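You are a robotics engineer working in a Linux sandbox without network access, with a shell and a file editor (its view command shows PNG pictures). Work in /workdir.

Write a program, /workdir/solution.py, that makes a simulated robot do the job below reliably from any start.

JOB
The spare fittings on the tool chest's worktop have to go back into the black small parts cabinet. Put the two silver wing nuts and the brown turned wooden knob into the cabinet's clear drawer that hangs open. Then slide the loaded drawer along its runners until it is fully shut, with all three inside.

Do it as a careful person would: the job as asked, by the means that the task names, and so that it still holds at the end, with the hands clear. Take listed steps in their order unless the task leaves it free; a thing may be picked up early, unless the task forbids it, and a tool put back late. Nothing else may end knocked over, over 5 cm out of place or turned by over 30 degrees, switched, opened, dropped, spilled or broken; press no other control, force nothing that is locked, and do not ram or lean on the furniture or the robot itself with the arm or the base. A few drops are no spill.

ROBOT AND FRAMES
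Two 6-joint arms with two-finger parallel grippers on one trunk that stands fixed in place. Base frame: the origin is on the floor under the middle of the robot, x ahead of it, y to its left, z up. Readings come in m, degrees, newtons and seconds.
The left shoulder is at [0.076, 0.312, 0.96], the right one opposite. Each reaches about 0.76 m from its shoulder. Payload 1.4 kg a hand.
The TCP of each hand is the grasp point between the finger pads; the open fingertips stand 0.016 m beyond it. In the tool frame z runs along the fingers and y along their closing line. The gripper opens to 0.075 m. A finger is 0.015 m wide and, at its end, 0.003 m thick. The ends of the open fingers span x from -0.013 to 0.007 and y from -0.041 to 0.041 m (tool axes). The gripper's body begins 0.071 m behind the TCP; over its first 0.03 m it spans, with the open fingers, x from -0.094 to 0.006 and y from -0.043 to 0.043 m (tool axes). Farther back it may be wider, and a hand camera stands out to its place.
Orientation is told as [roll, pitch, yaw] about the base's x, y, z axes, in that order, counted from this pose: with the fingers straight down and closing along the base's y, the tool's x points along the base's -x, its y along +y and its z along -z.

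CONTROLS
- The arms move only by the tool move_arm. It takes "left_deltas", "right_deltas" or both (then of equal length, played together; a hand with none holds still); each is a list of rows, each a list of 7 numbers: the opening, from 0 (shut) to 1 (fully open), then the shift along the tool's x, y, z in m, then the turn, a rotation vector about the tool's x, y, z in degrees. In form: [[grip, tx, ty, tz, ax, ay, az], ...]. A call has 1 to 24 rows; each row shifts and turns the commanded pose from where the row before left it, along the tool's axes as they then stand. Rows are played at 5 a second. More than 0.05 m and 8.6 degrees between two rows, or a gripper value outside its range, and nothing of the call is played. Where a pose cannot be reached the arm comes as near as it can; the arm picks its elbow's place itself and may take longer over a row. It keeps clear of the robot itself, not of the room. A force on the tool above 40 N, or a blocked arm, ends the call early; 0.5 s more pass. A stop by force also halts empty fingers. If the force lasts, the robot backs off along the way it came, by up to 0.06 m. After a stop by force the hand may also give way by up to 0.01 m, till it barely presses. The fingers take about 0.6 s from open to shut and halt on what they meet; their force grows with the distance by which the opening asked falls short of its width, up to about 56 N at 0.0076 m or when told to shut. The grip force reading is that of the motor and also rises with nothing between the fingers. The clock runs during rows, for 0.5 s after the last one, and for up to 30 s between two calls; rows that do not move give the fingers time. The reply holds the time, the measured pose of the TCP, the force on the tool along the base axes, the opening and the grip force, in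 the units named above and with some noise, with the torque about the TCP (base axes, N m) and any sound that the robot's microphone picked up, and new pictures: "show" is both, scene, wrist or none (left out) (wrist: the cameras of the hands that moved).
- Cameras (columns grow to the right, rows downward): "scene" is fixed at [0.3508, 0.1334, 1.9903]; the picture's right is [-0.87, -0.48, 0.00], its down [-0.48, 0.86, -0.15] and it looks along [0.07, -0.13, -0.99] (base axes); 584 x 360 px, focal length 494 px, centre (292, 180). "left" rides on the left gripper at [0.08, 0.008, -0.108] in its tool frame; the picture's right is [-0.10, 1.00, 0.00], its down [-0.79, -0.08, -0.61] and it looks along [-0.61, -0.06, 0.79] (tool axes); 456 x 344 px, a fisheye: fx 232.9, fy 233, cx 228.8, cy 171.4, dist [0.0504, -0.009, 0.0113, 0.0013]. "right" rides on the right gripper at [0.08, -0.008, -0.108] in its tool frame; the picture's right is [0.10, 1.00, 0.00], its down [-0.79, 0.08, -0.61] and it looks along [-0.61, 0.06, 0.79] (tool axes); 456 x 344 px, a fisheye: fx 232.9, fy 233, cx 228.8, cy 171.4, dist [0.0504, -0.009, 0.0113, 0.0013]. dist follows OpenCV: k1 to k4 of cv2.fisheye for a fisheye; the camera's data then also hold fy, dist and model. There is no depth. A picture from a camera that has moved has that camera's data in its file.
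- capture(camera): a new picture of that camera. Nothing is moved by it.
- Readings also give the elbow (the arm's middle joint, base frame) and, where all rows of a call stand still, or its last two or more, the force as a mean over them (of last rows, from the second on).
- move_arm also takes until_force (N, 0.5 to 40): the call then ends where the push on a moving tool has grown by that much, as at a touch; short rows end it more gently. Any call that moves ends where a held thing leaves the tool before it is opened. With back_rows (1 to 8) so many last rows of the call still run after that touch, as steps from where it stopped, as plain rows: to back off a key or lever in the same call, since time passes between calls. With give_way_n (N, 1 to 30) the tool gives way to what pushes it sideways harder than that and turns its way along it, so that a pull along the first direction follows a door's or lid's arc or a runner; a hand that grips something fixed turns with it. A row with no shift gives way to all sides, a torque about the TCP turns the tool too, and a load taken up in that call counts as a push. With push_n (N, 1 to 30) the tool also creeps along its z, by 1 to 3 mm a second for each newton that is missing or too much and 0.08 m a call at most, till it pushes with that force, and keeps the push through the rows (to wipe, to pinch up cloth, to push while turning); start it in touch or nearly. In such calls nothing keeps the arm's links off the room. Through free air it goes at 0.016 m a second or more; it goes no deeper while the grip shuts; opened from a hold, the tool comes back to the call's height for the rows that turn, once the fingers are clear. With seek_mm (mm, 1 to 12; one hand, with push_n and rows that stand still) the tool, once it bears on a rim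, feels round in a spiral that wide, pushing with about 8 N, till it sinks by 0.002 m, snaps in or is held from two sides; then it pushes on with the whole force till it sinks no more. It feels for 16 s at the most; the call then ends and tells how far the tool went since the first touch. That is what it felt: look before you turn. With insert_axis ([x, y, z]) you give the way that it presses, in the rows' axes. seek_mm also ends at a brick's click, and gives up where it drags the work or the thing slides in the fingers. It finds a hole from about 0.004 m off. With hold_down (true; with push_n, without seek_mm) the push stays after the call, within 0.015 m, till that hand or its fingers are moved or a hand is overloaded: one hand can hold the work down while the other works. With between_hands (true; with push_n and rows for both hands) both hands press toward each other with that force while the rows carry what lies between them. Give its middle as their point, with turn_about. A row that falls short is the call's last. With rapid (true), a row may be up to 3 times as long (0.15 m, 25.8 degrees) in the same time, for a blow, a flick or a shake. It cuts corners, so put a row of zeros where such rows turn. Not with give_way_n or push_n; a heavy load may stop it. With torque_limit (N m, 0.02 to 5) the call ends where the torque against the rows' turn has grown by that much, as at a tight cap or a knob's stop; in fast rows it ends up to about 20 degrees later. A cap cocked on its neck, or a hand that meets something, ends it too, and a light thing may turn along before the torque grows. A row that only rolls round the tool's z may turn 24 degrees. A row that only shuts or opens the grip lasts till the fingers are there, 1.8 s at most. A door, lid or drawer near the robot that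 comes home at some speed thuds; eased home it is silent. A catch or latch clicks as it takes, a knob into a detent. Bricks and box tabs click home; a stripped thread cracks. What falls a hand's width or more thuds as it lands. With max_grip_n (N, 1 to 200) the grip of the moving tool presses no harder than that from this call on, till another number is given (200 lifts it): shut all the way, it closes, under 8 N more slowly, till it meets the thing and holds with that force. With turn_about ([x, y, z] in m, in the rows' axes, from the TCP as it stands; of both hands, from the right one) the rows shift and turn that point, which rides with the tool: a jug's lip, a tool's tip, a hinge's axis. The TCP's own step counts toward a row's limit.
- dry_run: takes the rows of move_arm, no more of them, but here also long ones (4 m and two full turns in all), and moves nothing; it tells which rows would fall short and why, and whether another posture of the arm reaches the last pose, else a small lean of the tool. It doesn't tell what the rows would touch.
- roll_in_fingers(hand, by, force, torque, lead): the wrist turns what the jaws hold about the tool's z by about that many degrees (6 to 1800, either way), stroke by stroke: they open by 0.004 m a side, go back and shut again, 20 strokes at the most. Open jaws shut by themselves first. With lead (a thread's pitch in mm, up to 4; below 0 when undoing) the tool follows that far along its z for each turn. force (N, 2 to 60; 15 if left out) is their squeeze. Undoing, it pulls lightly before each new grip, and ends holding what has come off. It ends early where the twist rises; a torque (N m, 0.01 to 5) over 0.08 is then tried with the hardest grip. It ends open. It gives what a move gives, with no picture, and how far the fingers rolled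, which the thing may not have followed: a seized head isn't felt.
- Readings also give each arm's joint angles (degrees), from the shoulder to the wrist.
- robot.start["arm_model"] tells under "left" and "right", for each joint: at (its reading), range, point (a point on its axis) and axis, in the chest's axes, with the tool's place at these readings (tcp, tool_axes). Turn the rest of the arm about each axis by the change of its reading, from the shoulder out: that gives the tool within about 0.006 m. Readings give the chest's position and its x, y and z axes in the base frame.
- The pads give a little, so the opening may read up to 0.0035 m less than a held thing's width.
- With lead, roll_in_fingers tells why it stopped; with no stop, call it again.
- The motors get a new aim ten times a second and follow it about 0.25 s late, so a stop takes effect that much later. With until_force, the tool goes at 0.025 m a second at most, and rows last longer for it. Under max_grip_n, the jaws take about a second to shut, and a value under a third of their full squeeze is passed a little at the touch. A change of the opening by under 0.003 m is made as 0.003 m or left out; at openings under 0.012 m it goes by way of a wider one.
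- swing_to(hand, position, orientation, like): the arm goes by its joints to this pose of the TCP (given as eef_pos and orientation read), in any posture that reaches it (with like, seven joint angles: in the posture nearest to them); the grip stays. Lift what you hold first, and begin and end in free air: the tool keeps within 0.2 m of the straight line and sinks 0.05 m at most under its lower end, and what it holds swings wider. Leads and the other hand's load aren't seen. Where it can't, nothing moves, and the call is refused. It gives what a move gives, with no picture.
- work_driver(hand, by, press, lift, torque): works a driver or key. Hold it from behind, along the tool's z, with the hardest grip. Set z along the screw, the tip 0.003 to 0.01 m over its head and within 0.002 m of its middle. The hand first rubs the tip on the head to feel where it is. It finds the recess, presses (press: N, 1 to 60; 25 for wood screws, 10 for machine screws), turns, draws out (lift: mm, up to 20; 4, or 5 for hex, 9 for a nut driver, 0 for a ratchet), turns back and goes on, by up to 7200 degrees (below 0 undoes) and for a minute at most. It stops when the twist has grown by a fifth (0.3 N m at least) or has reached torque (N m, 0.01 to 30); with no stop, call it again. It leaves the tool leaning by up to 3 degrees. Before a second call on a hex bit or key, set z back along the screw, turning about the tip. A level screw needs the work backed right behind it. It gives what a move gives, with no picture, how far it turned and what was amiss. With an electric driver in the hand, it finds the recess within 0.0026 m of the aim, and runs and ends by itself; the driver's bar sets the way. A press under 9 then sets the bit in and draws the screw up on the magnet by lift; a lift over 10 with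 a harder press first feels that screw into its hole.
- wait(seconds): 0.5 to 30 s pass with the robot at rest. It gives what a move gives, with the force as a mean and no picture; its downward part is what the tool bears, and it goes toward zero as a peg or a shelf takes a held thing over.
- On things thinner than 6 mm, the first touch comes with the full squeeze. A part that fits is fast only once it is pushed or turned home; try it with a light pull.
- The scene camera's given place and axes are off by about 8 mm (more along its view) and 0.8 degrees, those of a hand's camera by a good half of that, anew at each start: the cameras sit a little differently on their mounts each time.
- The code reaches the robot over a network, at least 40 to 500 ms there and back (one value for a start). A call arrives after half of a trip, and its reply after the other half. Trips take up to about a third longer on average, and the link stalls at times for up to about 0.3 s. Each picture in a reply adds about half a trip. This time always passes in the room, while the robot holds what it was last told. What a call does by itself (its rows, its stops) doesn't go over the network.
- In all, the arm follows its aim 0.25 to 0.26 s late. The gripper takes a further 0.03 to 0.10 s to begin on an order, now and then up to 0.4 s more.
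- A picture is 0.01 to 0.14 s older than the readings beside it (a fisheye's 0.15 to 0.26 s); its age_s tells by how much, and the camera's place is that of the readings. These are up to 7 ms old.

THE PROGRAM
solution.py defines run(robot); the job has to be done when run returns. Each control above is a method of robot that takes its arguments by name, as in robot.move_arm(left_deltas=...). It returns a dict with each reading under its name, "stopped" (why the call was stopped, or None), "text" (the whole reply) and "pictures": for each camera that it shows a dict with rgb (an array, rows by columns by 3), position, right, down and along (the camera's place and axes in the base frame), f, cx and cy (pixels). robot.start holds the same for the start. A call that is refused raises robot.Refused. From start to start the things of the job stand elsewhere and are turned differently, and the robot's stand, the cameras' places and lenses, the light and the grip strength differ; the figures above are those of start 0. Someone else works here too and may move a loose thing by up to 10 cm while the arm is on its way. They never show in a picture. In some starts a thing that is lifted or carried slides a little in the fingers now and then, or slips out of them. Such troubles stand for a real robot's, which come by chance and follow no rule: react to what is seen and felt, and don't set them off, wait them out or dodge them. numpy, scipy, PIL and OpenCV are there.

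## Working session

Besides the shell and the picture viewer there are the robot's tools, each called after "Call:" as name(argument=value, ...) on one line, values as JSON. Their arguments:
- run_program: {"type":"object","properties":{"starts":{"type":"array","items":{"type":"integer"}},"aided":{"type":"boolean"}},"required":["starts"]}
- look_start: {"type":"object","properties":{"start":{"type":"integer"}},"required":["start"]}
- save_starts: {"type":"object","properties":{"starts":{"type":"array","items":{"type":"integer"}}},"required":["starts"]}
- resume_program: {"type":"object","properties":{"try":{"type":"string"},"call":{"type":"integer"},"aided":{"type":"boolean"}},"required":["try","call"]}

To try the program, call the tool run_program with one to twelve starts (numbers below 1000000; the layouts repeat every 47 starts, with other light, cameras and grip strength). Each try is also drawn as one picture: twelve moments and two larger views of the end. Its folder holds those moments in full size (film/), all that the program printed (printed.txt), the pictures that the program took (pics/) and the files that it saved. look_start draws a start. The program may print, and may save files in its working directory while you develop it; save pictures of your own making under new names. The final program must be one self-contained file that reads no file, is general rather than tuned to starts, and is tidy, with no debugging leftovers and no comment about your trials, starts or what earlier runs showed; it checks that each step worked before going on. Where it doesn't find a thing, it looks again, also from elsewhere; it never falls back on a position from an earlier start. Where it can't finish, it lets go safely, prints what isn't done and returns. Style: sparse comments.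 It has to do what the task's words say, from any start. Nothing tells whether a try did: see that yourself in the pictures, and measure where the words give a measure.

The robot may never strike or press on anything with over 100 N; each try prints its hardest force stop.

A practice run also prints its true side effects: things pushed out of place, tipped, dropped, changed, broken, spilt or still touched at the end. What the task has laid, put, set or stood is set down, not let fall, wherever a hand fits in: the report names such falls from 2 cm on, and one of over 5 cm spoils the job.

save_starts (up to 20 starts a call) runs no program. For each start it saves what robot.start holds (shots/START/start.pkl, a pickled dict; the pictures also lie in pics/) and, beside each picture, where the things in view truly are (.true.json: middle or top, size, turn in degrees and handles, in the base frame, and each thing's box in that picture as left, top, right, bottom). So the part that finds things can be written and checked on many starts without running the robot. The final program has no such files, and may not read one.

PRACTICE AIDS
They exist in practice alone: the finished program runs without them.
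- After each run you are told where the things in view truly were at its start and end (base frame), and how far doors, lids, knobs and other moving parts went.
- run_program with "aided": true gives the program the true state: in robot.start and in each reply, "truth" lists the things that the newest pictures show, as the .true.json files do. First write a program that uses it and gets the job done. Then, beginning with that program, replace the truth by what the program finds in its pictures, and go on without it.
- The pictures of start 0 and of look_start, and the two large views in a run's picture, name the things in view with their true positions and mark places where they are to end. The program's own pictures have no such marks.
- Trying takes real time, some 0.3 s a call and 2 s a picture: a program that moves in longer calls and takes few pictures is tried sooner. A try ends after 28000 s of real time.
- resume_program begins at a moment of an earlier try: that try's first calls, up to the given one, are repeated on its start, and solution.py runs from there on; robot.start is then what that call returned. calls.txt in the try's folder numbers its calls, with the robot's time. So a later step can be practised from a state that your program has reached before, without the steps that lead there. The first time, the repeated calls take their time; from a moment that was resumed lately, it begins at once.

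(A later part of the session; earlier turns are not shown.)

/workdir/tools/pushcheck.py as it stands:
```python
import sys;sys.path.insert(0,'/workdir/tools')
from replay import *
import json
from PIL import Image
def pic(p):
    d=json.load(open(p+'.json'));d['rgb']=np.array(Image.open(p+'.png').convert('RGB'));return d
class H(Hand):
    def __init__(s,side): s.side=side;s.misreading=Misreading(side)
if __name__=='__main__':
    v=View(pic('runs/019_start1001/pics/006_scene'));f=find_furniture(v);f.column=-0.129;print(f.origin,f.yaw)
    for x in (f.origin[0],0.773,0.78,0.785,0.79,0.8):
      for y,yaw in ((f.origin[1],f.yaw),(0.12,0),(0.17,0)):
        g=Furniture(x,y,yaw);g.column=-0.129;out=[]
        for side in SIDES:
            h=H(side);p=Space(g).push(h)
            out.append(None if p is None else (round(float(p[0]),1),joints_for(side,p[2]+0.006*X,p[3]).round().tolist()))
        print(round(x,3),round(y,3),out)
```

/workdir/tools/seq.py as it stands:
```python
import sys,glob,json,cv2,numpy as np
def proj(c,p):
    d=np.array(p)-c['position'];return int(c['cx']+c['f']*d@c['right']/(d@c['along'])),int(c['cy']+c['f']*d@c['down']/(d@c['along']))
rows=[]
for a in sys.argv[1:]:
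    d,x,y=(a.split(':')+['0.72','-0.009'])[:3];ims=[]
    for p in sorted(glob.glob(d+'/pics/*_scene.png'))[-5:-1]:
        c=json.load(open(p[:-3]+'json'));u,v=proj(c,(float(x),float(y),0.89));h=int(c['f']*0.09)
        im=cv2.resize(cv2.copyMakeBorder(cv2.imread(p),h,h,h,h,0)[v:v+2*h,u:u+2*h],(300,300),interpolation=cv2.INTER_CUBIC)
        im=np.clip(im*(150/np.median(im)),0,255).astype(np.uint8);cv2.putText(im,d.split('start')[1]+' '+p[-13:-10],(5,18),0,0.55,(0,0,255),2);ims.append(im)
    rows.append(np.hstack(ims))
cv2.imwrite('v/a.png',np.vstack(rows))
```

View /workdir/v/a.png

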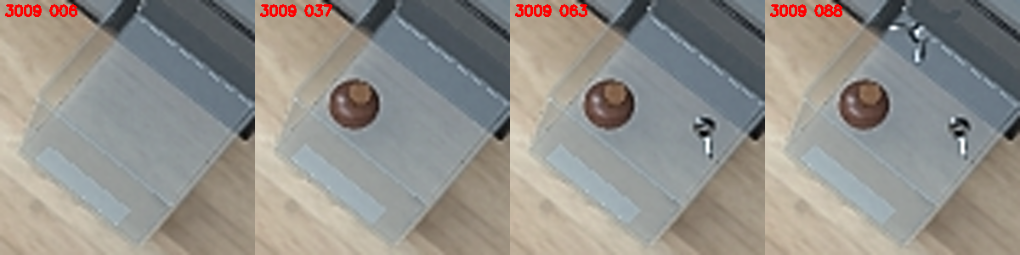

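Call:
run_program(starts=[4715,4719,4721,4724,4727,4728,4730], aided=false)

```text
start 4715: the program ran to its end; ended at 182 s after 101 calls; force stops 0; side effects: none; picture: runs/023_start4715/film.png
truly, at the start (base frame, m): wing nut middle [0.566, 0.172, 0.88], turned 128.0 degrees; bottom right small parts cabinet drawer inside top [0.717, -0.009, 0.882], turned -90.0 degrees; wing nut middle [0.432, -0.023, 0.88], turned -65.0 degrees; turned wooden knob middle [0.512, -0.055, 0.889], turned 171.0 degrees; bottom right small parts cabinet drawer middle [0.716, -0.009, 0.93], slid to 0.1248 (shut 0.0, open 0.125); eraser middle [0.384, 0.3, 0.876], turned -90.0 degrees; ruler middle [0.28, 0.52, 0.851], turned 0.0 degrees; sanding block middle [0.22, 0.59, 0.865], turned -10.0 degrees; wax tin lid middle [0.42, 0.63, 0.881], turned -90.0 degrees; wax tin middle [0.42, 0.63, 0.866], turned -90.0 degrees; top tool chest drawer middle [0.576, 0.12, 0.744], slid to 0.0 (shut 0.0, open 0.445); second tool chest drawer middle [0.576, 0.12, 0.609], slid to 0.0 (shut 0.0, open 0.445)
truly, at the end (base frame, m): wing nut middle [0.816, -0.023, 0.888], turned 114.0 degrees; bottom right small parts cabinet drawer inside top [0.842, -0.009, 0.882], turned -90.0 degrees; wing nut middle [0.798, -0.027, 0.887], turned -22.0 degrees; turned wooden knob middle [0.885, 0.032, 0.897], turned 107.0 degrees; bottom right small parts cabinet drawer middle [0.84, -0.009, 0.93], slid to -0.0 (shut 0.0, open 0.125); ruler middle [0.28, 0.52, 0.851], turned 0.0 degrees; sanding block middle [0.22, 0.59, 0.865], turned -10.0 degrees; eraser middle [0.384, 0.3, 0.876], turned -90.0 degrees; wax tin lid middle [0.42, 0.63, 0.881], turned -90.0 degrees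; wax tin middle [0.42, 0.63, 0.866], turned -90.0 degrees; walnut panel middle [0.2, 0.81, 0.861], turned -93.0 degrees; leather strop middle [0.05, 0.745, 0.86], turned -90.0 degrees; oil bottle cap middle [0.51, 0.77, 1.003], turned -90.0 degrees; oil bottle middle [0.51, 0.77, 0.929], turned -90.0 degrees
truly, parts that move: bottom right small parts cabinet drawer slides from 0 (shut) to 125 (open) mm: 124.8 at the start, -0 to 124.8 on the way, -0 at the end; top tool chest drawer slides from 0 (shut) to 445 (open) mm: 0 at the start, 0 to 0 on the way, 0 at the end; second tool chest drawer slides from 0 (shut) to 445 (open) mm: 0 at the start, 0 to 0 on the way, 0 at the end; top left small parts cabinet drawer slides from 0 (shut) to 125 (open) mm: 0 at the start, 0 to 0 on the way, 0 at the end; top middle small parts cabinet drawer slides from 0 (shut) to 125 (open) mm: 0 at the start, 0 to 0 on the way, 0 at the end; bottom left small parts cabinet drawer slides from 0 (shut) to 125 (open) mm: 0 at the start, 0 to 0 on the way, 0 at the end; bottom middle small parts cabinet drawer slides from 0 (shut) to 125 (open) mm: 0 at the start, 0 to 0 on the way, 0 at the end; top right small parts cabinet drawer slides from 0 (shut) to 125 (open) mm: 0 at the start, 0 to 0 on the way, 0 at the end
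Done: the wing nuts and the knob are in the drawer, and it is shut.

start 4719: the program ran to its end; ended at 192 s after 96 calls; force stops 0; side effects: none; picture: runs/023_start4719/film.png
truly, at the start (base frame, m): wing nut middle [0.415, 0.155, 0.88], turned -44.0 degrees; bottom right small parts cabinet drawer inside top [0.717, -0.009, 0.882], turned -90.0 degrees; wing nut middle [0.563, 0.008, 0.88], turned 91.0 degrees; turned wooden knob middle [0.595, 0.092, 0.889], turned -72.0 degrees; bottom right small parts cabinet drawer middle [0.716, -0.009, 0.93], slid to 0.1248 (shut 0.0, open 0.125); eraser middle [0.506, 0.3, 0.876], turned -90.0 degrees; ruler middle [0.28, 0.52, 0.851], turned 0.0 degrees; sanding block middle [0.22, 0.59, 0.865], turned -10.0 degrees; wax tin lid middle [0.42, 0.63, 0.881], turned -90.0 degrees; wax tin middle [0.42, 0.63, 0.866], turned -90.0 degrees; top tool chest drawer middle [0.576, 0.12, 0.744], slid to 0.0 (shut 0.0, open 0.445); second tool chest drawer middle [0.576, 0.12, 0.609], slid to 0.0 (shut 0.0, open 0.445)
truly, at the end (base frame, m): wing nut middle [0.857, -0.058, 0.887], turned -180.0 degrees; bottom right small parts cabinet drawer inside top [0.842, -0.009, 0.882], turned -90.0 degrees; wing nut middle [0.843, -0.002, 0.891], turned 19.0 degrees; turned wooden knob middle [0.885, -0.039, 0.897], turned -143.0 degrees; bottom right small parts cabinet drawer middle [0.84, -0.009, 0.93], slid to -0.0 (shut 0.0, open 0.125); ruler middle [0.28, 0.52, 0.851], turned 0.0 degrees; sanding block middle [0.22, 0.59, 0.865], turned -10.0 degrees; wax tin lid middle [0.42, 0.63, 0.881], turned -90.0 degrees; wax tin middle [0.42, 0.63, 0.866], turned -90.0 degrees; eraser middle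 [0.506, 0.3, 0.876], turned -90.0 degrees; walnut panel middle [0.2, 0.81, 0.861], turned -93.0 degrees; leather strop middle [0.05, 0.745, 0.86], turned -90.0 degrees; oil bottle middle [0.51, 0.77, 0.929], turned -90.0 degrees
truly, parts that move: bottom right small parts cabinet drawer slides from 0 (shut) to 125 (open) mm: 124.8 at the start, -0 to 124.8 on the way, -0 at the end; top tool chest drawer slides from 0 (shut) to 445 (open) mm: 0 at the start, 0 to 0 on the way, 0 at the end; second tool chest drawer slides from 0 (shut) to 445 (open) mm: 0 at the start, 0 to 0 on the way, 0 at the end; top left small parts cabinet drawer slides from 0 (shut) to 125 (open) mm: 0 at the start, 0 to 0 on the way, 0 at the end; top middle small parts cabinet drawer slides from 0 (shut) to 125 (open) mm: 0 at the start, 0 to 0 on the way, 0 at the end; bottom left small parts cabinet drawer slides from 0 (shut) to 125 (open) mm: 0 at the start, 0 to 0 on the way, 0 at the end; bottom middle small parts cabinet drawer slides from 0 (shut) to 125 (open) mm: 0 at the start, 0 to 0 on the way, 0 at the end; top right small parts cabinet drawer slides from 0 (shut) to 125 (open) mm: 0 at the start, 0 to 0 on the way, 0 at the end
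Trying again: the nut isn't where it was seen.
Done: the wing nuts and the knob are in the drawer, and it is shut.

start 4721: the program ran to its end; ended at 184 s after 92 calls; force stops 0; side effects: none; picture: runs/023_start4721/film.png
truly, at the start (base frame, m): wing nut middle [0.606, 0.105, 0.88], turned -3.0 degrees; bottom right small parts cabinet drawer inside top [0.717, -0.009, 0.882], turned -90.0 degrees; wing nut middle [0.433, 0.098, 0.88], turned 39.0 degrees; turned wooden knob middle [0.562, 0.02, 0.889], turned -85.0 degrees; bottom right small parts cabinet drawer middle [0.716, -0.009, 0.93], slid to 0.1248 (shut 0.0, open 0.125); eraser middle [0.45, 0.227, 0.876], turned -90.0 degrees; ruler middle [0.28, 0.52, 0.851], turned 0.0 degrees; sanding block middle [0.22, 0.59, 0.865], turned -10.0 degrees; wax tin lid middle [0.42, 0.63, 0.881], turned -90.0 degrees; wax tin middle [0.42, 0.63, 0.866], turned -90.0 degrees; top tool chest drawer middle [0.576, 0.12, 0.744], slid to 0.0 (shut 0.0, open 0.445); second tool chest drawer middle [0.576, 0.12, 0.609], slid to 0.0 (shut 0.0, open 0.445)
truly, at the end (base frame, m): wing nut middle [0.839, -0.016, 0.891], turned -28.0 degrees; bottom right small parts cabinet drawer inside top [0.842, -0.009, 0.882], turned -90.0 degrees; wing nut middle [0.876, 0.023, 0.891], turned 38.0 degrees; turned wooden knob middle [0.897, -0.037, 0.897], turned -139.0 degrees; bottom right small parts cabinet drawer middle [0.84, -0.009, 0.93], slid to -0.0 (shut 0.0, open 0.125); ruler middle [0.28, 0.52, 0.851], turned 0.0 degrees; sanding block middle [0.22, 0.59, 0.865], turned -10.0 degrees; wax tin lid middle [0.42, 0.63, 0.881], turned -90.0 degrees; wax tin middle [0.42, 0.63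, 0.866], turned -90.0 degrees; eraser middle [0.45, 0.227, 0.876], turned -90.0 degrees; leather strop middle [0.05, 0.745, 0.86], turned -90.0 degrees; oil bottle middle [0.51, 0.77, 0.929], turned -90.0 degrees
truly, parts that move: bottom right small parts cabinet drawer slides from 0 (shut) to 125 (open) mm: 124.8 at the start, -0 to 124.8 on the way, -0 at the end; top tool chest drawer slides from 0 (shut) to 445 (open) mm: 0 at the start, 0 to 0 on the way, 0 at the end; second tool chest drawer slides from 0 (shut) to 445 (open) mm: 0 at the start, 0 to 0 on the way, 0 at the end; top left small parts cabinet drawer slides from 0 (shut) to 125 (open) mm: 0 at the start, 0 to 0 on the way, 0 at the end; top middle small parts cabinet drawer slides from 0 (shut) to 125 (open) mm: 0 at the start, 0 to 0 on the way, 0 at the end; bottom left small parts cabinet drawer slides from 0 (shut) to 125 (open) mm: 0 at the start, 0 to 0 on the way, 0 at the end; bottom middle small parts cabinet drawer slides from 0 (shut) to 125 (open) mm: 0 at the start, 0 to 0 on the way, 0 at the end; top right small parts cabinet drawer slides from 0 (shut) to 125 (open) mm: 0 at the start, 0 to 0 on the way, 0 at the end
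Done: the wing nuts and the knob are in the drawer, and it is shut.

start 4724: the program ran to its end; ended at 181 s after 93 calls; force stops 0; side effects: none; picture: runs/023_start4724/film.png
truly, at the start (base frame, m): wing nut middle [0.509, 0.309, 0.88], turned 143.0 degrees; bottom right small parts cabinet drawer inside top [0.717, 0.041, 0.882], turned -90.0 degrees; wing nut middle [0.397, 0.099, 0.88], turned 87.0 degrees; turned wooden knob middle [0.582, 0.229, 0.889], turned -169.0 degrees; bottom right small parts cabinet drawer middle [0.716, 0.041, 0.93], slid to 0.1248 (shut 0.0, open 0.125); eraser middle [0.45, 0.381, 0.876], turned -90.0 degrees; ruler middle [0.28, 0.57, 0.851], turned 0.0 degrees; top tool chest drawer middle [0.576, 0.17, 0.744], slid to 0.0 (shut 0.0, open 0.445); wax tin lid middle [0.42, 0.68, 0.881], turned -90.0 degrees; wax tin middle [0.42, 0.68, 0.866], turned -90.0 degrees; second tool chest drawer middle [0.576, 0.17, 0.609], slid to 0.0 (shut 0.0, open 0.445)
truly, at the end (base frame, m): wing nut middle [0.895, -0.009, 0.891], turned 163.0 degrees; bottom right small parts cabinet drawer inside top [0.842, 0.041, 0.882], turned -90.0 degrees; wing nut middle [0.799, 0.016, 0.887], turned -82.0 degrees; turned wooden knob middle [0.877, 0.037, 0.901], turned -158.0 degrees; bottom right small parts cabinet drawer middle [0.84, 0.041, 0.93], slid to -0.0 (shut 0.0, open 0.125); ruler middle [0.28, 0.57, 0.851], turned 0.0 degrees; eraser middle [0.45, 0.381, 0.876], turned -90.0 degrees; wax tin lid middle [0.42, 0.68, 0.881], turned -90.0 degrees; wax tin middle [0.42, 0.68, 0.866], turned -90.0 degrees
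truly, parts that move: bottom right small parts cabinet drawer slides from 0 (shut) to 125 (open) mm: 124.8 at the start, -0 to 124.8 on the way, -0 at the end; top tool chest drawer slides from 0 (shut) to 445 (open) mm: 0 at the start, 0 to 0 on the way, 0 at the end; second tool chest drawer slides from 0 (shut) to 445 (open) mm: 0 at the start, 0 to 0 on the way, 0 at the end; top middle small parts cabinet drawer slides from 0 (shut) to 125 (open) mm: 0 at the start, 0 to 0 on the way, 0 at the end; top left small parts cabinet drawer slides from 0 (shut) to 125 (open) mm: 0 at the start, 0 to 0 on the way, 0 at the end; bottom middle small parts cabinet drawer slides from 0 (shut) to 125 (open) mm: 0 at the start, 0 to 0 on the way, 0 at the end; bottom left small parts cabinet drawer slides from 0 (shut) to 125 (open) mm: 0 at the start, 0 to 0 on the way, 0 at the end; top right small parts cabinet drawer slides from 0 (shut) to 125 (open) mm: 0 at the start, 0 to 0 on the way, 0 at the end
Done: the wing nuts and the knob are in the drawer, and it is shut.

start 4727: the program ran to its end; ended at 205 s after 107 calls; force stops 0; side effects: none; picture: runs/023_start4727/film.png
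truly, at the start (base frame, m): wing nut middle [0.596, 0.129, 0.88], turned -28.0 degrees; bottom right small parts cabinet drawer inside top [0.717, -0.009, 0.882], turned -90.0 degrees; wing nut middle [0.478, 0.093, 0.88], turned 151.0 degrees; turned wooden knob middle [0.525, -0.06, 0.889], turned -86.0 degrees; bottom right small parts cabinet drawer middle [0.716, -0.009, 0.93], slid to 0.1248 (shut 0.0, open 0.125); eraser middle [0.45, 0.239, 0.876], turned -90.0 degrees; ruler middle [0.28, 0.52, 0.851], turned 0.0 degrees; sanding block middle [0.22, 0.59, 0.865], turned -10.0 degrees; wax tin lid middle [0.42, 0.63, 0.881], turned -90.0 degrees; wax tin middle [0.42, 0.63, 0.866], turned -90.0 degrees; top tool chest drawer middle [0.576, 0.12, 0.744], slid to 0.0 (shut 0.0, open 0.445); second tool chest drawer middle [0.576, 0.12, 0.609], slid to 0.0 (shut 0.0, open 0.445)
truly, at the end (base frame, m): bottom right small parts cabinet drawer inside top [0.842, -0.009, 0.882], turned -90.0 degrees; turned wooden knob middle [0.892, 0.019, 0.897], turned -66.0 degrees; bottom right small parts cabinet drawer middle [0.84, -0.009, 0.93], slid to -0.0 (shut 0.0, open 0.125); ruler middle [0.28, 0.52, 0.851], turned 0.0 degrees; sanding block middle [0.22, 0.59, 0.865], turned -10.0 degrees; wax tin lid middle [0.42, 0.63, 0.881], turned -90.0 degrees; wax tin middle [0.42, 0.63, 0.866], turned -90.0 degrees; eraser middle [0.45, 0.239, 0.876], turned -90.0 degrees; walnut panel middle [0.2, 0.81, 0.861], turned -93.0 degrees; leather strop middle [0.05, 0.745, 0.86], turned -90.0 degrees
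truly, parts that move: bottom right small parts cabinet drawer slides from 0 (shut) to 125 (open) mm: 124.8 at the start, -0 to 124.8 on the way, -0 at the end; top tool chest drawer slides from 0 (shut) to 445 (open) mm: 0 at the start, 0 to 0 on the way, 0 at the end; second tool chest drawer slides from 0 (shut) to 445 (open) mm: 0 at the start, 0 to 0 on the way, 0 at the end; top left small parts cabinet drawer slides from 0 (shut) to 125 (open) mm: 0 at the start, 0 to 0 on the way, 0 at the end; top middle small parts cabinet drawer slides from 0 (shut) to 125 (open) mm: 0 at the start, 0 to 0 on the way, 0 at the end; bottom left small parts cabinet drawer slides from 0 (shut) to 125 (open) mm: 0 at the start, 0 to 0 on the way, 0 at the end; bottom middle small parts cabinet drawer slides from 0 (shut) to 125 (open) mm: 0 at the start, 0 to 0 on the way, 0 at the end; top right small parts cabinet drawer slides from 0 (shut) to 125 (open) mm: 0 at the start, 0 to 0 on the way, 0 at the end
Done: the wing nuts and the knob are in the drawer, and it is shut.

start 4728: the program ran to its end; ended at 192 s after 96 calls; force stops 0; side effects: none; picture: runs/023_start4728/film.png
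truly, at the start (base frame, m): wing nut middle [0.376, -0.08, 0.88], turned -79.0 degrees; bottom right small parts cabinet drawer inside top [0.667, -0.009, 0.882], turned -90.0 degrees; wing nut middle [0.443, 0.077, 0.88], turned 52.0 degrees; turned wooden knob middle [0.466, -0.133, 0.889], turned 155.0 degrees; bottom right small parts cabinet drawer middle [0.666, -0.009, 0.93], slid to 0.1248 (shut 0.0, open 0.125); ruler middle [0.23, 0.52, 0.851], turned 0.0 degrees; sanding block middle [0.17, 0.59, 0.865], turned -10.0 degrees; wax tin lid middle [0.37, 0.63, 0.881], turned -90.0 degrees; wax tin middle [0.37, 0.63, 0.866], turned -90.0 degrees; wood shaving middle [0.285, 0.7, 0.852], turned 18.0 degrees; wood shaving middle [0.109, 0.667, 0.853], turned 39.0 degrees; eraser middle [0.4, 0.195, 0.876], turned -90.0 degrees; oil bottle cap middle [0.46, 0.77, 1.003], turned -90.0 degrees; oil bottle middle [0.46, 0.77, 0.929], turned -90.0 degrees; walnut panel middle [0.15, 0.81, 0.861], turned -93.0 degrees; leather strop middle [0.0, 0.745, 0.86], turned -90.0 degrees
truly, at the end (base frame, m): bottom right small parts cabinet drawer inside top [0.792, -0.009, 0.882], turned -90.0 degrees; wing nut middle [0.8, -0.06, 0.891], turned -9.0 degrees; turned wooden knob middle [0.789, 0.026, 0.901], turned 144.0 degrees; bottom right small parts cabinet drawer middle [0.79, -0.009, 0.93], slid to -0.0 (shut 0.0, open 0.125); eraser middle [0.4, 0.195, 0.876], turned -90.0 degrees; cotton rag middle [0.602, 0.629, 0.851], its own corners [[0.463, 0.736, 0.851], [0.492, 0.498, 0.851], [0.732, 0.525, 0.851], [0.704, 0.763, 0.851]], 100% lying open
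truly, parts that move: bottom right small parts cabinet drawer slides from 0 (shut) to 125 (open) mm: 124.8 at the start, -0 to 124.8 on the way, -0 at the end; top tool chest drawer slides from 0 (shut) to 445 (open) mm: 0 at the start, 0 to 0 on the way, 0 at the end; top left small parts cabinet drawer slides from 0 (shut) to 125 (open) mm: 0 at the start, 0 to 0 on the way, 0 at the end; top middle small parts cabinet drawer slides from 0 (shut) to 125 (open) mm: 0 at the start, 0 to 0 on the way, 0 at the end; bottom left small parts cabinet drawer slides from 0 (shut) to 125 (open) mm: 0 at the start, 0 to 0 on the way, 0 at the end; bottom middle small parts cabinet drawer slides from 0 (shut) to 125 (open) mm: 0 at the start, 0 to 0 on the way, 0 at the end; top right small parts cabinet drawer slides from 0 (shut) to 125 (open) mm: 0 at the start, 0 to 0 on the way, 0 at the end; second tool chest drawer slides from 0 (shut) to 445 (open) mm: 0 at the start, 0 to 0 on the way, 0 at the end
Trying again: the knob isn't where it was seen.
Done: the wing nuts and the knob are in the drawer, and it is shut.

start 4730: the program ran to its end; ended at 207 s after 93 calls; force stops 0; side effects: none; picture: runs/023_start4730/film.png
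truly, at the start (base frame, m): wing nut middle [0.486, 0.056, 0.88], turned 53.0 degrees; bottom right small parts cabinet drawer inside top [0.667, 0.041, 0.882], turned -90.0 degrees; wing nut middle [0.465, 0.167, 0.88], turned 108.0 degrees; turned wooden knob middle [0.522, 0.128, 0.889], turned 83.0 degrees; bottom right small parts cabinet drawer middle [0.666, 0.041, 0.93], slid to 0.1248 (shut 0.0, open 0.125); ruler middle [0.23, 0.57, 0.851], turned 0.0 degrees; sanding block middle [0.17, 0.64, 0.865], turned -10.0 degrees; eraser middle [0.447, 0.35, 0.876], turned -90.0 degrees; wax tin lid middle [0.37, 0.68, 0.881], turned -90.0 degrees; wax tin middle [0.37, 0.68, 0.866], turned -90.0 degrees; wood shaving middle [0.109, 0.717, 0.853], turned 39.0 degrees; wood shaving middle [0.285, 0.75, 0.852], turned 18.0 degrees; oil bottle cap middle [0.46, 0.82, 1.003], turned -90.0 degrees; oil bottle middle [0.46, 0.82, 0.929], turned -90.0 degrees; walnut panel middle [0.15, 0.86, 0.861], turned -93.0 degrees
truly, at the end (base frame, m): wing nut middle [0.793, 0.047, 0.891], turned 28.0 degrees; bottom right small parts cabinet drawer inside top [0.792, 0.041, 0.882], turned -90.0 degrees; wing nut middle [0.809, 0.033, 0.891], turned 166.0 degrees; turned wooden knob middle [0.794, 0.005, 0.897], turned 137.0 degrees; bottom right small parts cabinet drawer middle [0.79, 0.041, 0.93], slid to -0.0 (shut 0.0, open 0.125); eraser middle [0.447, 0.35, 0.876], turned -90.0 degrees
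truly, parts that move: bottom right small parts cabinet drawer slides from 0 (shut) to 125 (open) mm: 124.8 at the start, 0 to 124.8 on the way, -0 at the end; top tool chest drawer slides from 0 (shut) to 445 (open) mm: 0 at the start, 0 to 0 on the way, 0 at the end; top left small parts cabinet drawer slides from 0 (shut) to 125 (open) mm: 0 at the start, 0 to 0 on the way, 0 at the end; top middle small parts cabinet drawer slides from 0 (shut) to 125 (open) mm: 0 at the start, 0 to 0 on the way, 0 at the end; bottom left small parts cabinet drawer slides from 0 (shut) to 125 (open) mm: 0 at the start, 0 to 0 on the way, 0 at the end; bottom middle small parts cabinet drawer slides from 0 (shut) to 125 (open) mm: 0 at the start, 0 to 0 on the way, 0 at the end; top right small parts cabinet drawer slides from 0 (shut) to 125 (open) mm: 0 at the start, 0 to 0 on the way, 0 at the end; second tool chest drawer slides from 0 (shut) to 445 (open) mm: 0 at the start, 0 to 0 on the way, 0 at the end
Done: the wing nuts and the knob are in the drawer, and it is shut.
```

```bash
cd /workdir && python3 tools/seq.py runs/023_start4727 runs/023_start4728:0.67:-0.009; ls runs | tail -12; cat runs/023_start4727/printed.txt; echo ----; cat runs/023_start4728/printed.txt
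```

```text
022_start3012
022_start3013
022_start3015
022_start3017
022_start3018
023_start4715
023_start4719
023_start4721
023_start4724
023_start4727
023_start4728
023_start4730
Done: the wing nuts and the knob are in the drawer, and it is shut.
----
Trying again: the knob isn't where it was seen.
Done: the wing nuts and the knob are in the drawer, and it is shut.
```

```bash
cd /workdir && cat tools/seq.py; echo; cat tools/verify.py; echo; cat tools/moved.py
```

```text
import sys,glob,json,cv2,numpy as np
def proj(c,p):
    d=np.array(p)-c['position'];return int(c['cx']+c['f']*d@c['right']/(d@c['along'])),int(c['cy']+c['f']*d@c['down']/(d@c['along']))
rows=[]
for a in sys.argv[1:]:
    d,x,y=(a.split(':')+['0.72','-0.009'])[:3];ims=[]
    for p in sorted(glob.glob(d+'/pics/*_scene.png'))[-5:-1]:
        c=json.load(open(p[:-3]+'json'));u,v=proj(c,(float(x),float(y),0.89));h=int(c['f']*0.09)
        im=cv2.resize(cv2.copyMakeBorder(cv2.imread(p),h,h,h,h,0)[v:v+2*h,u:u+2*h],(300,300),interpolation=cv2.INTER_CUBIC)
        im=np.clip(im*(150/np.median(im)),0,255).astype(np.uint8);cv2.putText(im,d.split('start')[1]+' '+p[-13:-10],(5,18),0,0.55,(0,0,255),2);ims.append(im)
    rows.append(np.hstack(ims))
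cv2.imwrite('v/a.png',np.vstack(rows))

"""per run: the drawer from above before the push, the hand's pictures during the push, the end from above"""
import sys,glob,json,re,cv2,numpy as np
def proj(c,p):
    d=np.array(p)-c['position'];return int(c['cx']+c['f']*d@c['right']/(d@c['along'])),int(c['cy']+c['f']*d@c['down']/(d@c['along']))
rows=[]
for a in sys.argv[1:]:
    d,x,y=(a.split(':')+['0.72','-0.009'])[:3]
    S=sorted(glob.glob(d+'/pics/*_scene.png'));W=sorted(p for p in glob.glob(d+'/pics/*.png') if 'scene' not in p)
    c=json.load(open(S[-2][:-3]+'json'));u,v=proj(c,(float(x),float(y),0.89));h=int(c['f']*0.1)
    im=cv2.copyMakeBorder(cv2.imread(S[-2]),h,h,h,h,0)[v:v+2*h,u:u+2*h]
    ims=[cv2.resize(im,(300,300),interpolation=cv2.INTER_CUBIC)]+[cv2.resize(cv2.imread(p),(398,300)) for p in W[-2:-1]]+[cv2.resize(cv2.imread(S[-1]),(487,300),interpolation=cv2.INTER_AREA)]
    r=np.hstack(ims);cv2.putText(r,d.split('/')[1],(5,18),0,0.55,(0,0,255),2);rows.append(r)
cv2.imwrite('v/a.png',np.vstack(rows))

"""what each picture from above shows, for runs of the final build"""
import sys;sys.path.insert(0,'/workdir/tools')
from pushcheck import *
for d in sys.argv[1:]:
    S=[p[:-4] for p in sorted(glob.glob(d+'/pics/*_scene.png'))][1:];v0=View(pic(S[0]));f=find_furniture(v0);f.column=-0.129
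    v0=Fit(v0,f.edges(v0),v0.place,np.diag([0.005,0.005,0.008,0.5,0.5,0.3])).view;print(d)
    for p in S[:-1]:
        v=View(pic(p));v.place,v.axes=v0.place,v0.axes
        print('  ',p[-9:-6],[(t.kind,*np.round(t.place[:2]*1000).astype(int).tolist()) for t in Flat(v,f).things() if t.kind!='other'])
```

View /workdir/v/a.png

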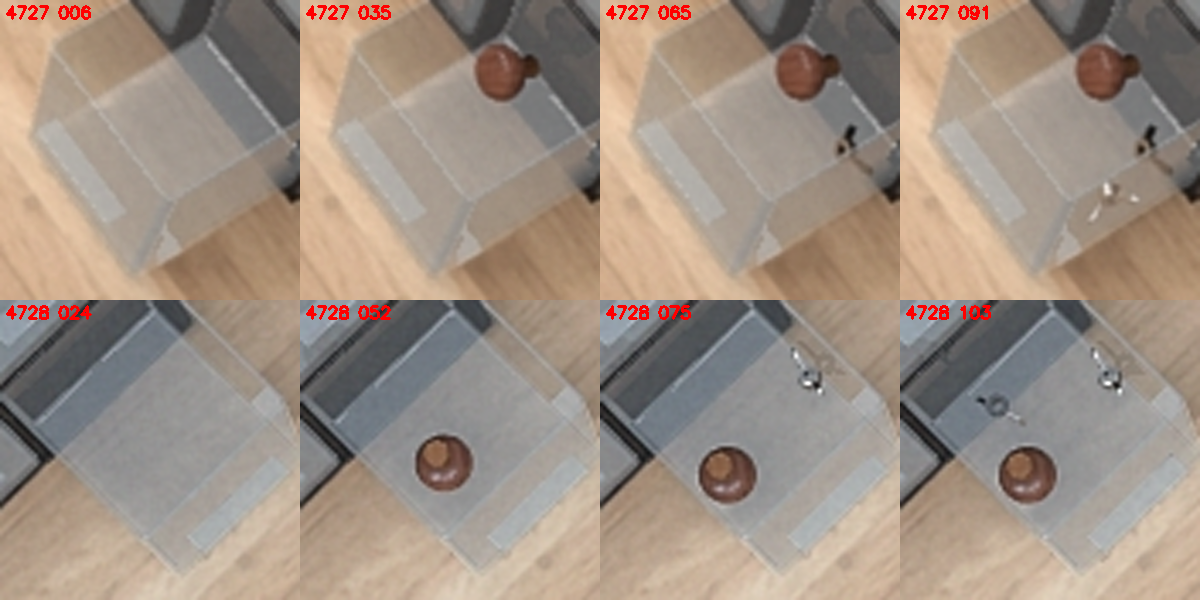

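```bash
cd /workdir && python3 tools/moved.py runs/023_start4719 runs/023_start4728 runs/023_start4727; ls runs/023_start4727 runs/023_start4727/pics | head -100
```

```text
runs/023_start4719
   006 [('knob', 606, 90), ('nut', 574, 7), ('nut', 426, 153)]
   040 [('nut', 574, 6), ('nut', 426, 153)]
   066 [('nut', 574, 7)]
   074 [('nut', 563, -63)]
   102 []
runs/023_start4728
   005 [('knob', 476, -134), ('knob', 476, -134), ('nut', 385, -81), ('nut', 451, 77)]
   024 [('knob', 462, -48), ('nut', 385, -81), ('nut', 451, 77)]
   052 [('nut', 385, -81), ('nut', 450, 77)]
   075 [('nut', 385, -81)]
   103 []
runs/023_start4727
   006 [('knob', 541, -66), ('nut', 613, 125), ('nut', 495, 89)]
   035 [('nut', 613, 125), ('nut', 495, 89)]
   065 [('nut', 613, 125)]
   091 []
runs/023_start4727:
calls.txt
film
film.png
pics
printed.txt
solution.py

runs/023_start4727/pics:
000_left.json
000_left.png
000_right.json
000_right.png
000_scene.json
000_scene.png
006_scene.json
006_scene.png
009_left.json
009_left.png
013_right.json
013_right.png
016_right.json
016_right.png
018_right.json
018_right.png
027_right.json
027_right.png
035_scene.json
035_scene.png
038_left.json
038_left.png
045_left.json
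045_left.png
054_left.json
054_left.png
065_scene.json
065_scene.png
068_left.json
068_left.png
072_left.json
072_left.png
081_left.json
081_left.png
091_scene.json
091_scene.png
093_left.json
093_left.png
096_left.json
096_left.png
098_left.json
098_left.png
100_left.json
100_left.png
104_right.json
104_right.png
108_left.json
108_left.png
110_left.json
110_left.png
114_right.json
114_right.png
117_right.json
117_right.png
122_right.json
122_right.png
132_scene.json
132_scene.png
```

```bash
cd /workdir && python3 tools/verify.py runs/023_start4727 runs/023_start4728:0.67:-0.009 && sed -n 75,135p runs/023_start4727/calls.txt | cut -c1-150
```

```text
75 145.3 s move_arm
76 145.3 s capture
77 149.1 s move_arm
78 149.2 s capture
79 152.2 s move_arm
80 152.2 s capture
81 157.7 s move_arm
82 160.5 s move_arm
83 160.5 s capture
84 163.7 s move_arm
85 167.5 s move_arm
86 167.6 s capture
87 170.7 s move_arm
88 170.8 s capture
89 174.7 s move_arm
90 178.1 s move_arm
91 178.2 s capture
92 181.4 s move_arm
93 184.4 s move_arm
94 184.4 s capture
95 185.7 s move_arm
96 191.0 s move_arm
97 191.8 s move_arm
98 191.9 s capture
99 193.1 s move_arm
100 194.0 s move_arm
101 195.0 s move_arm
102 196.1 s move_arm
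103 197.1 s move_arm
104 198.1 s move_arm
105 200.2 s move_arm
106 205.2 s move_arm
107 205.3 s capture
```

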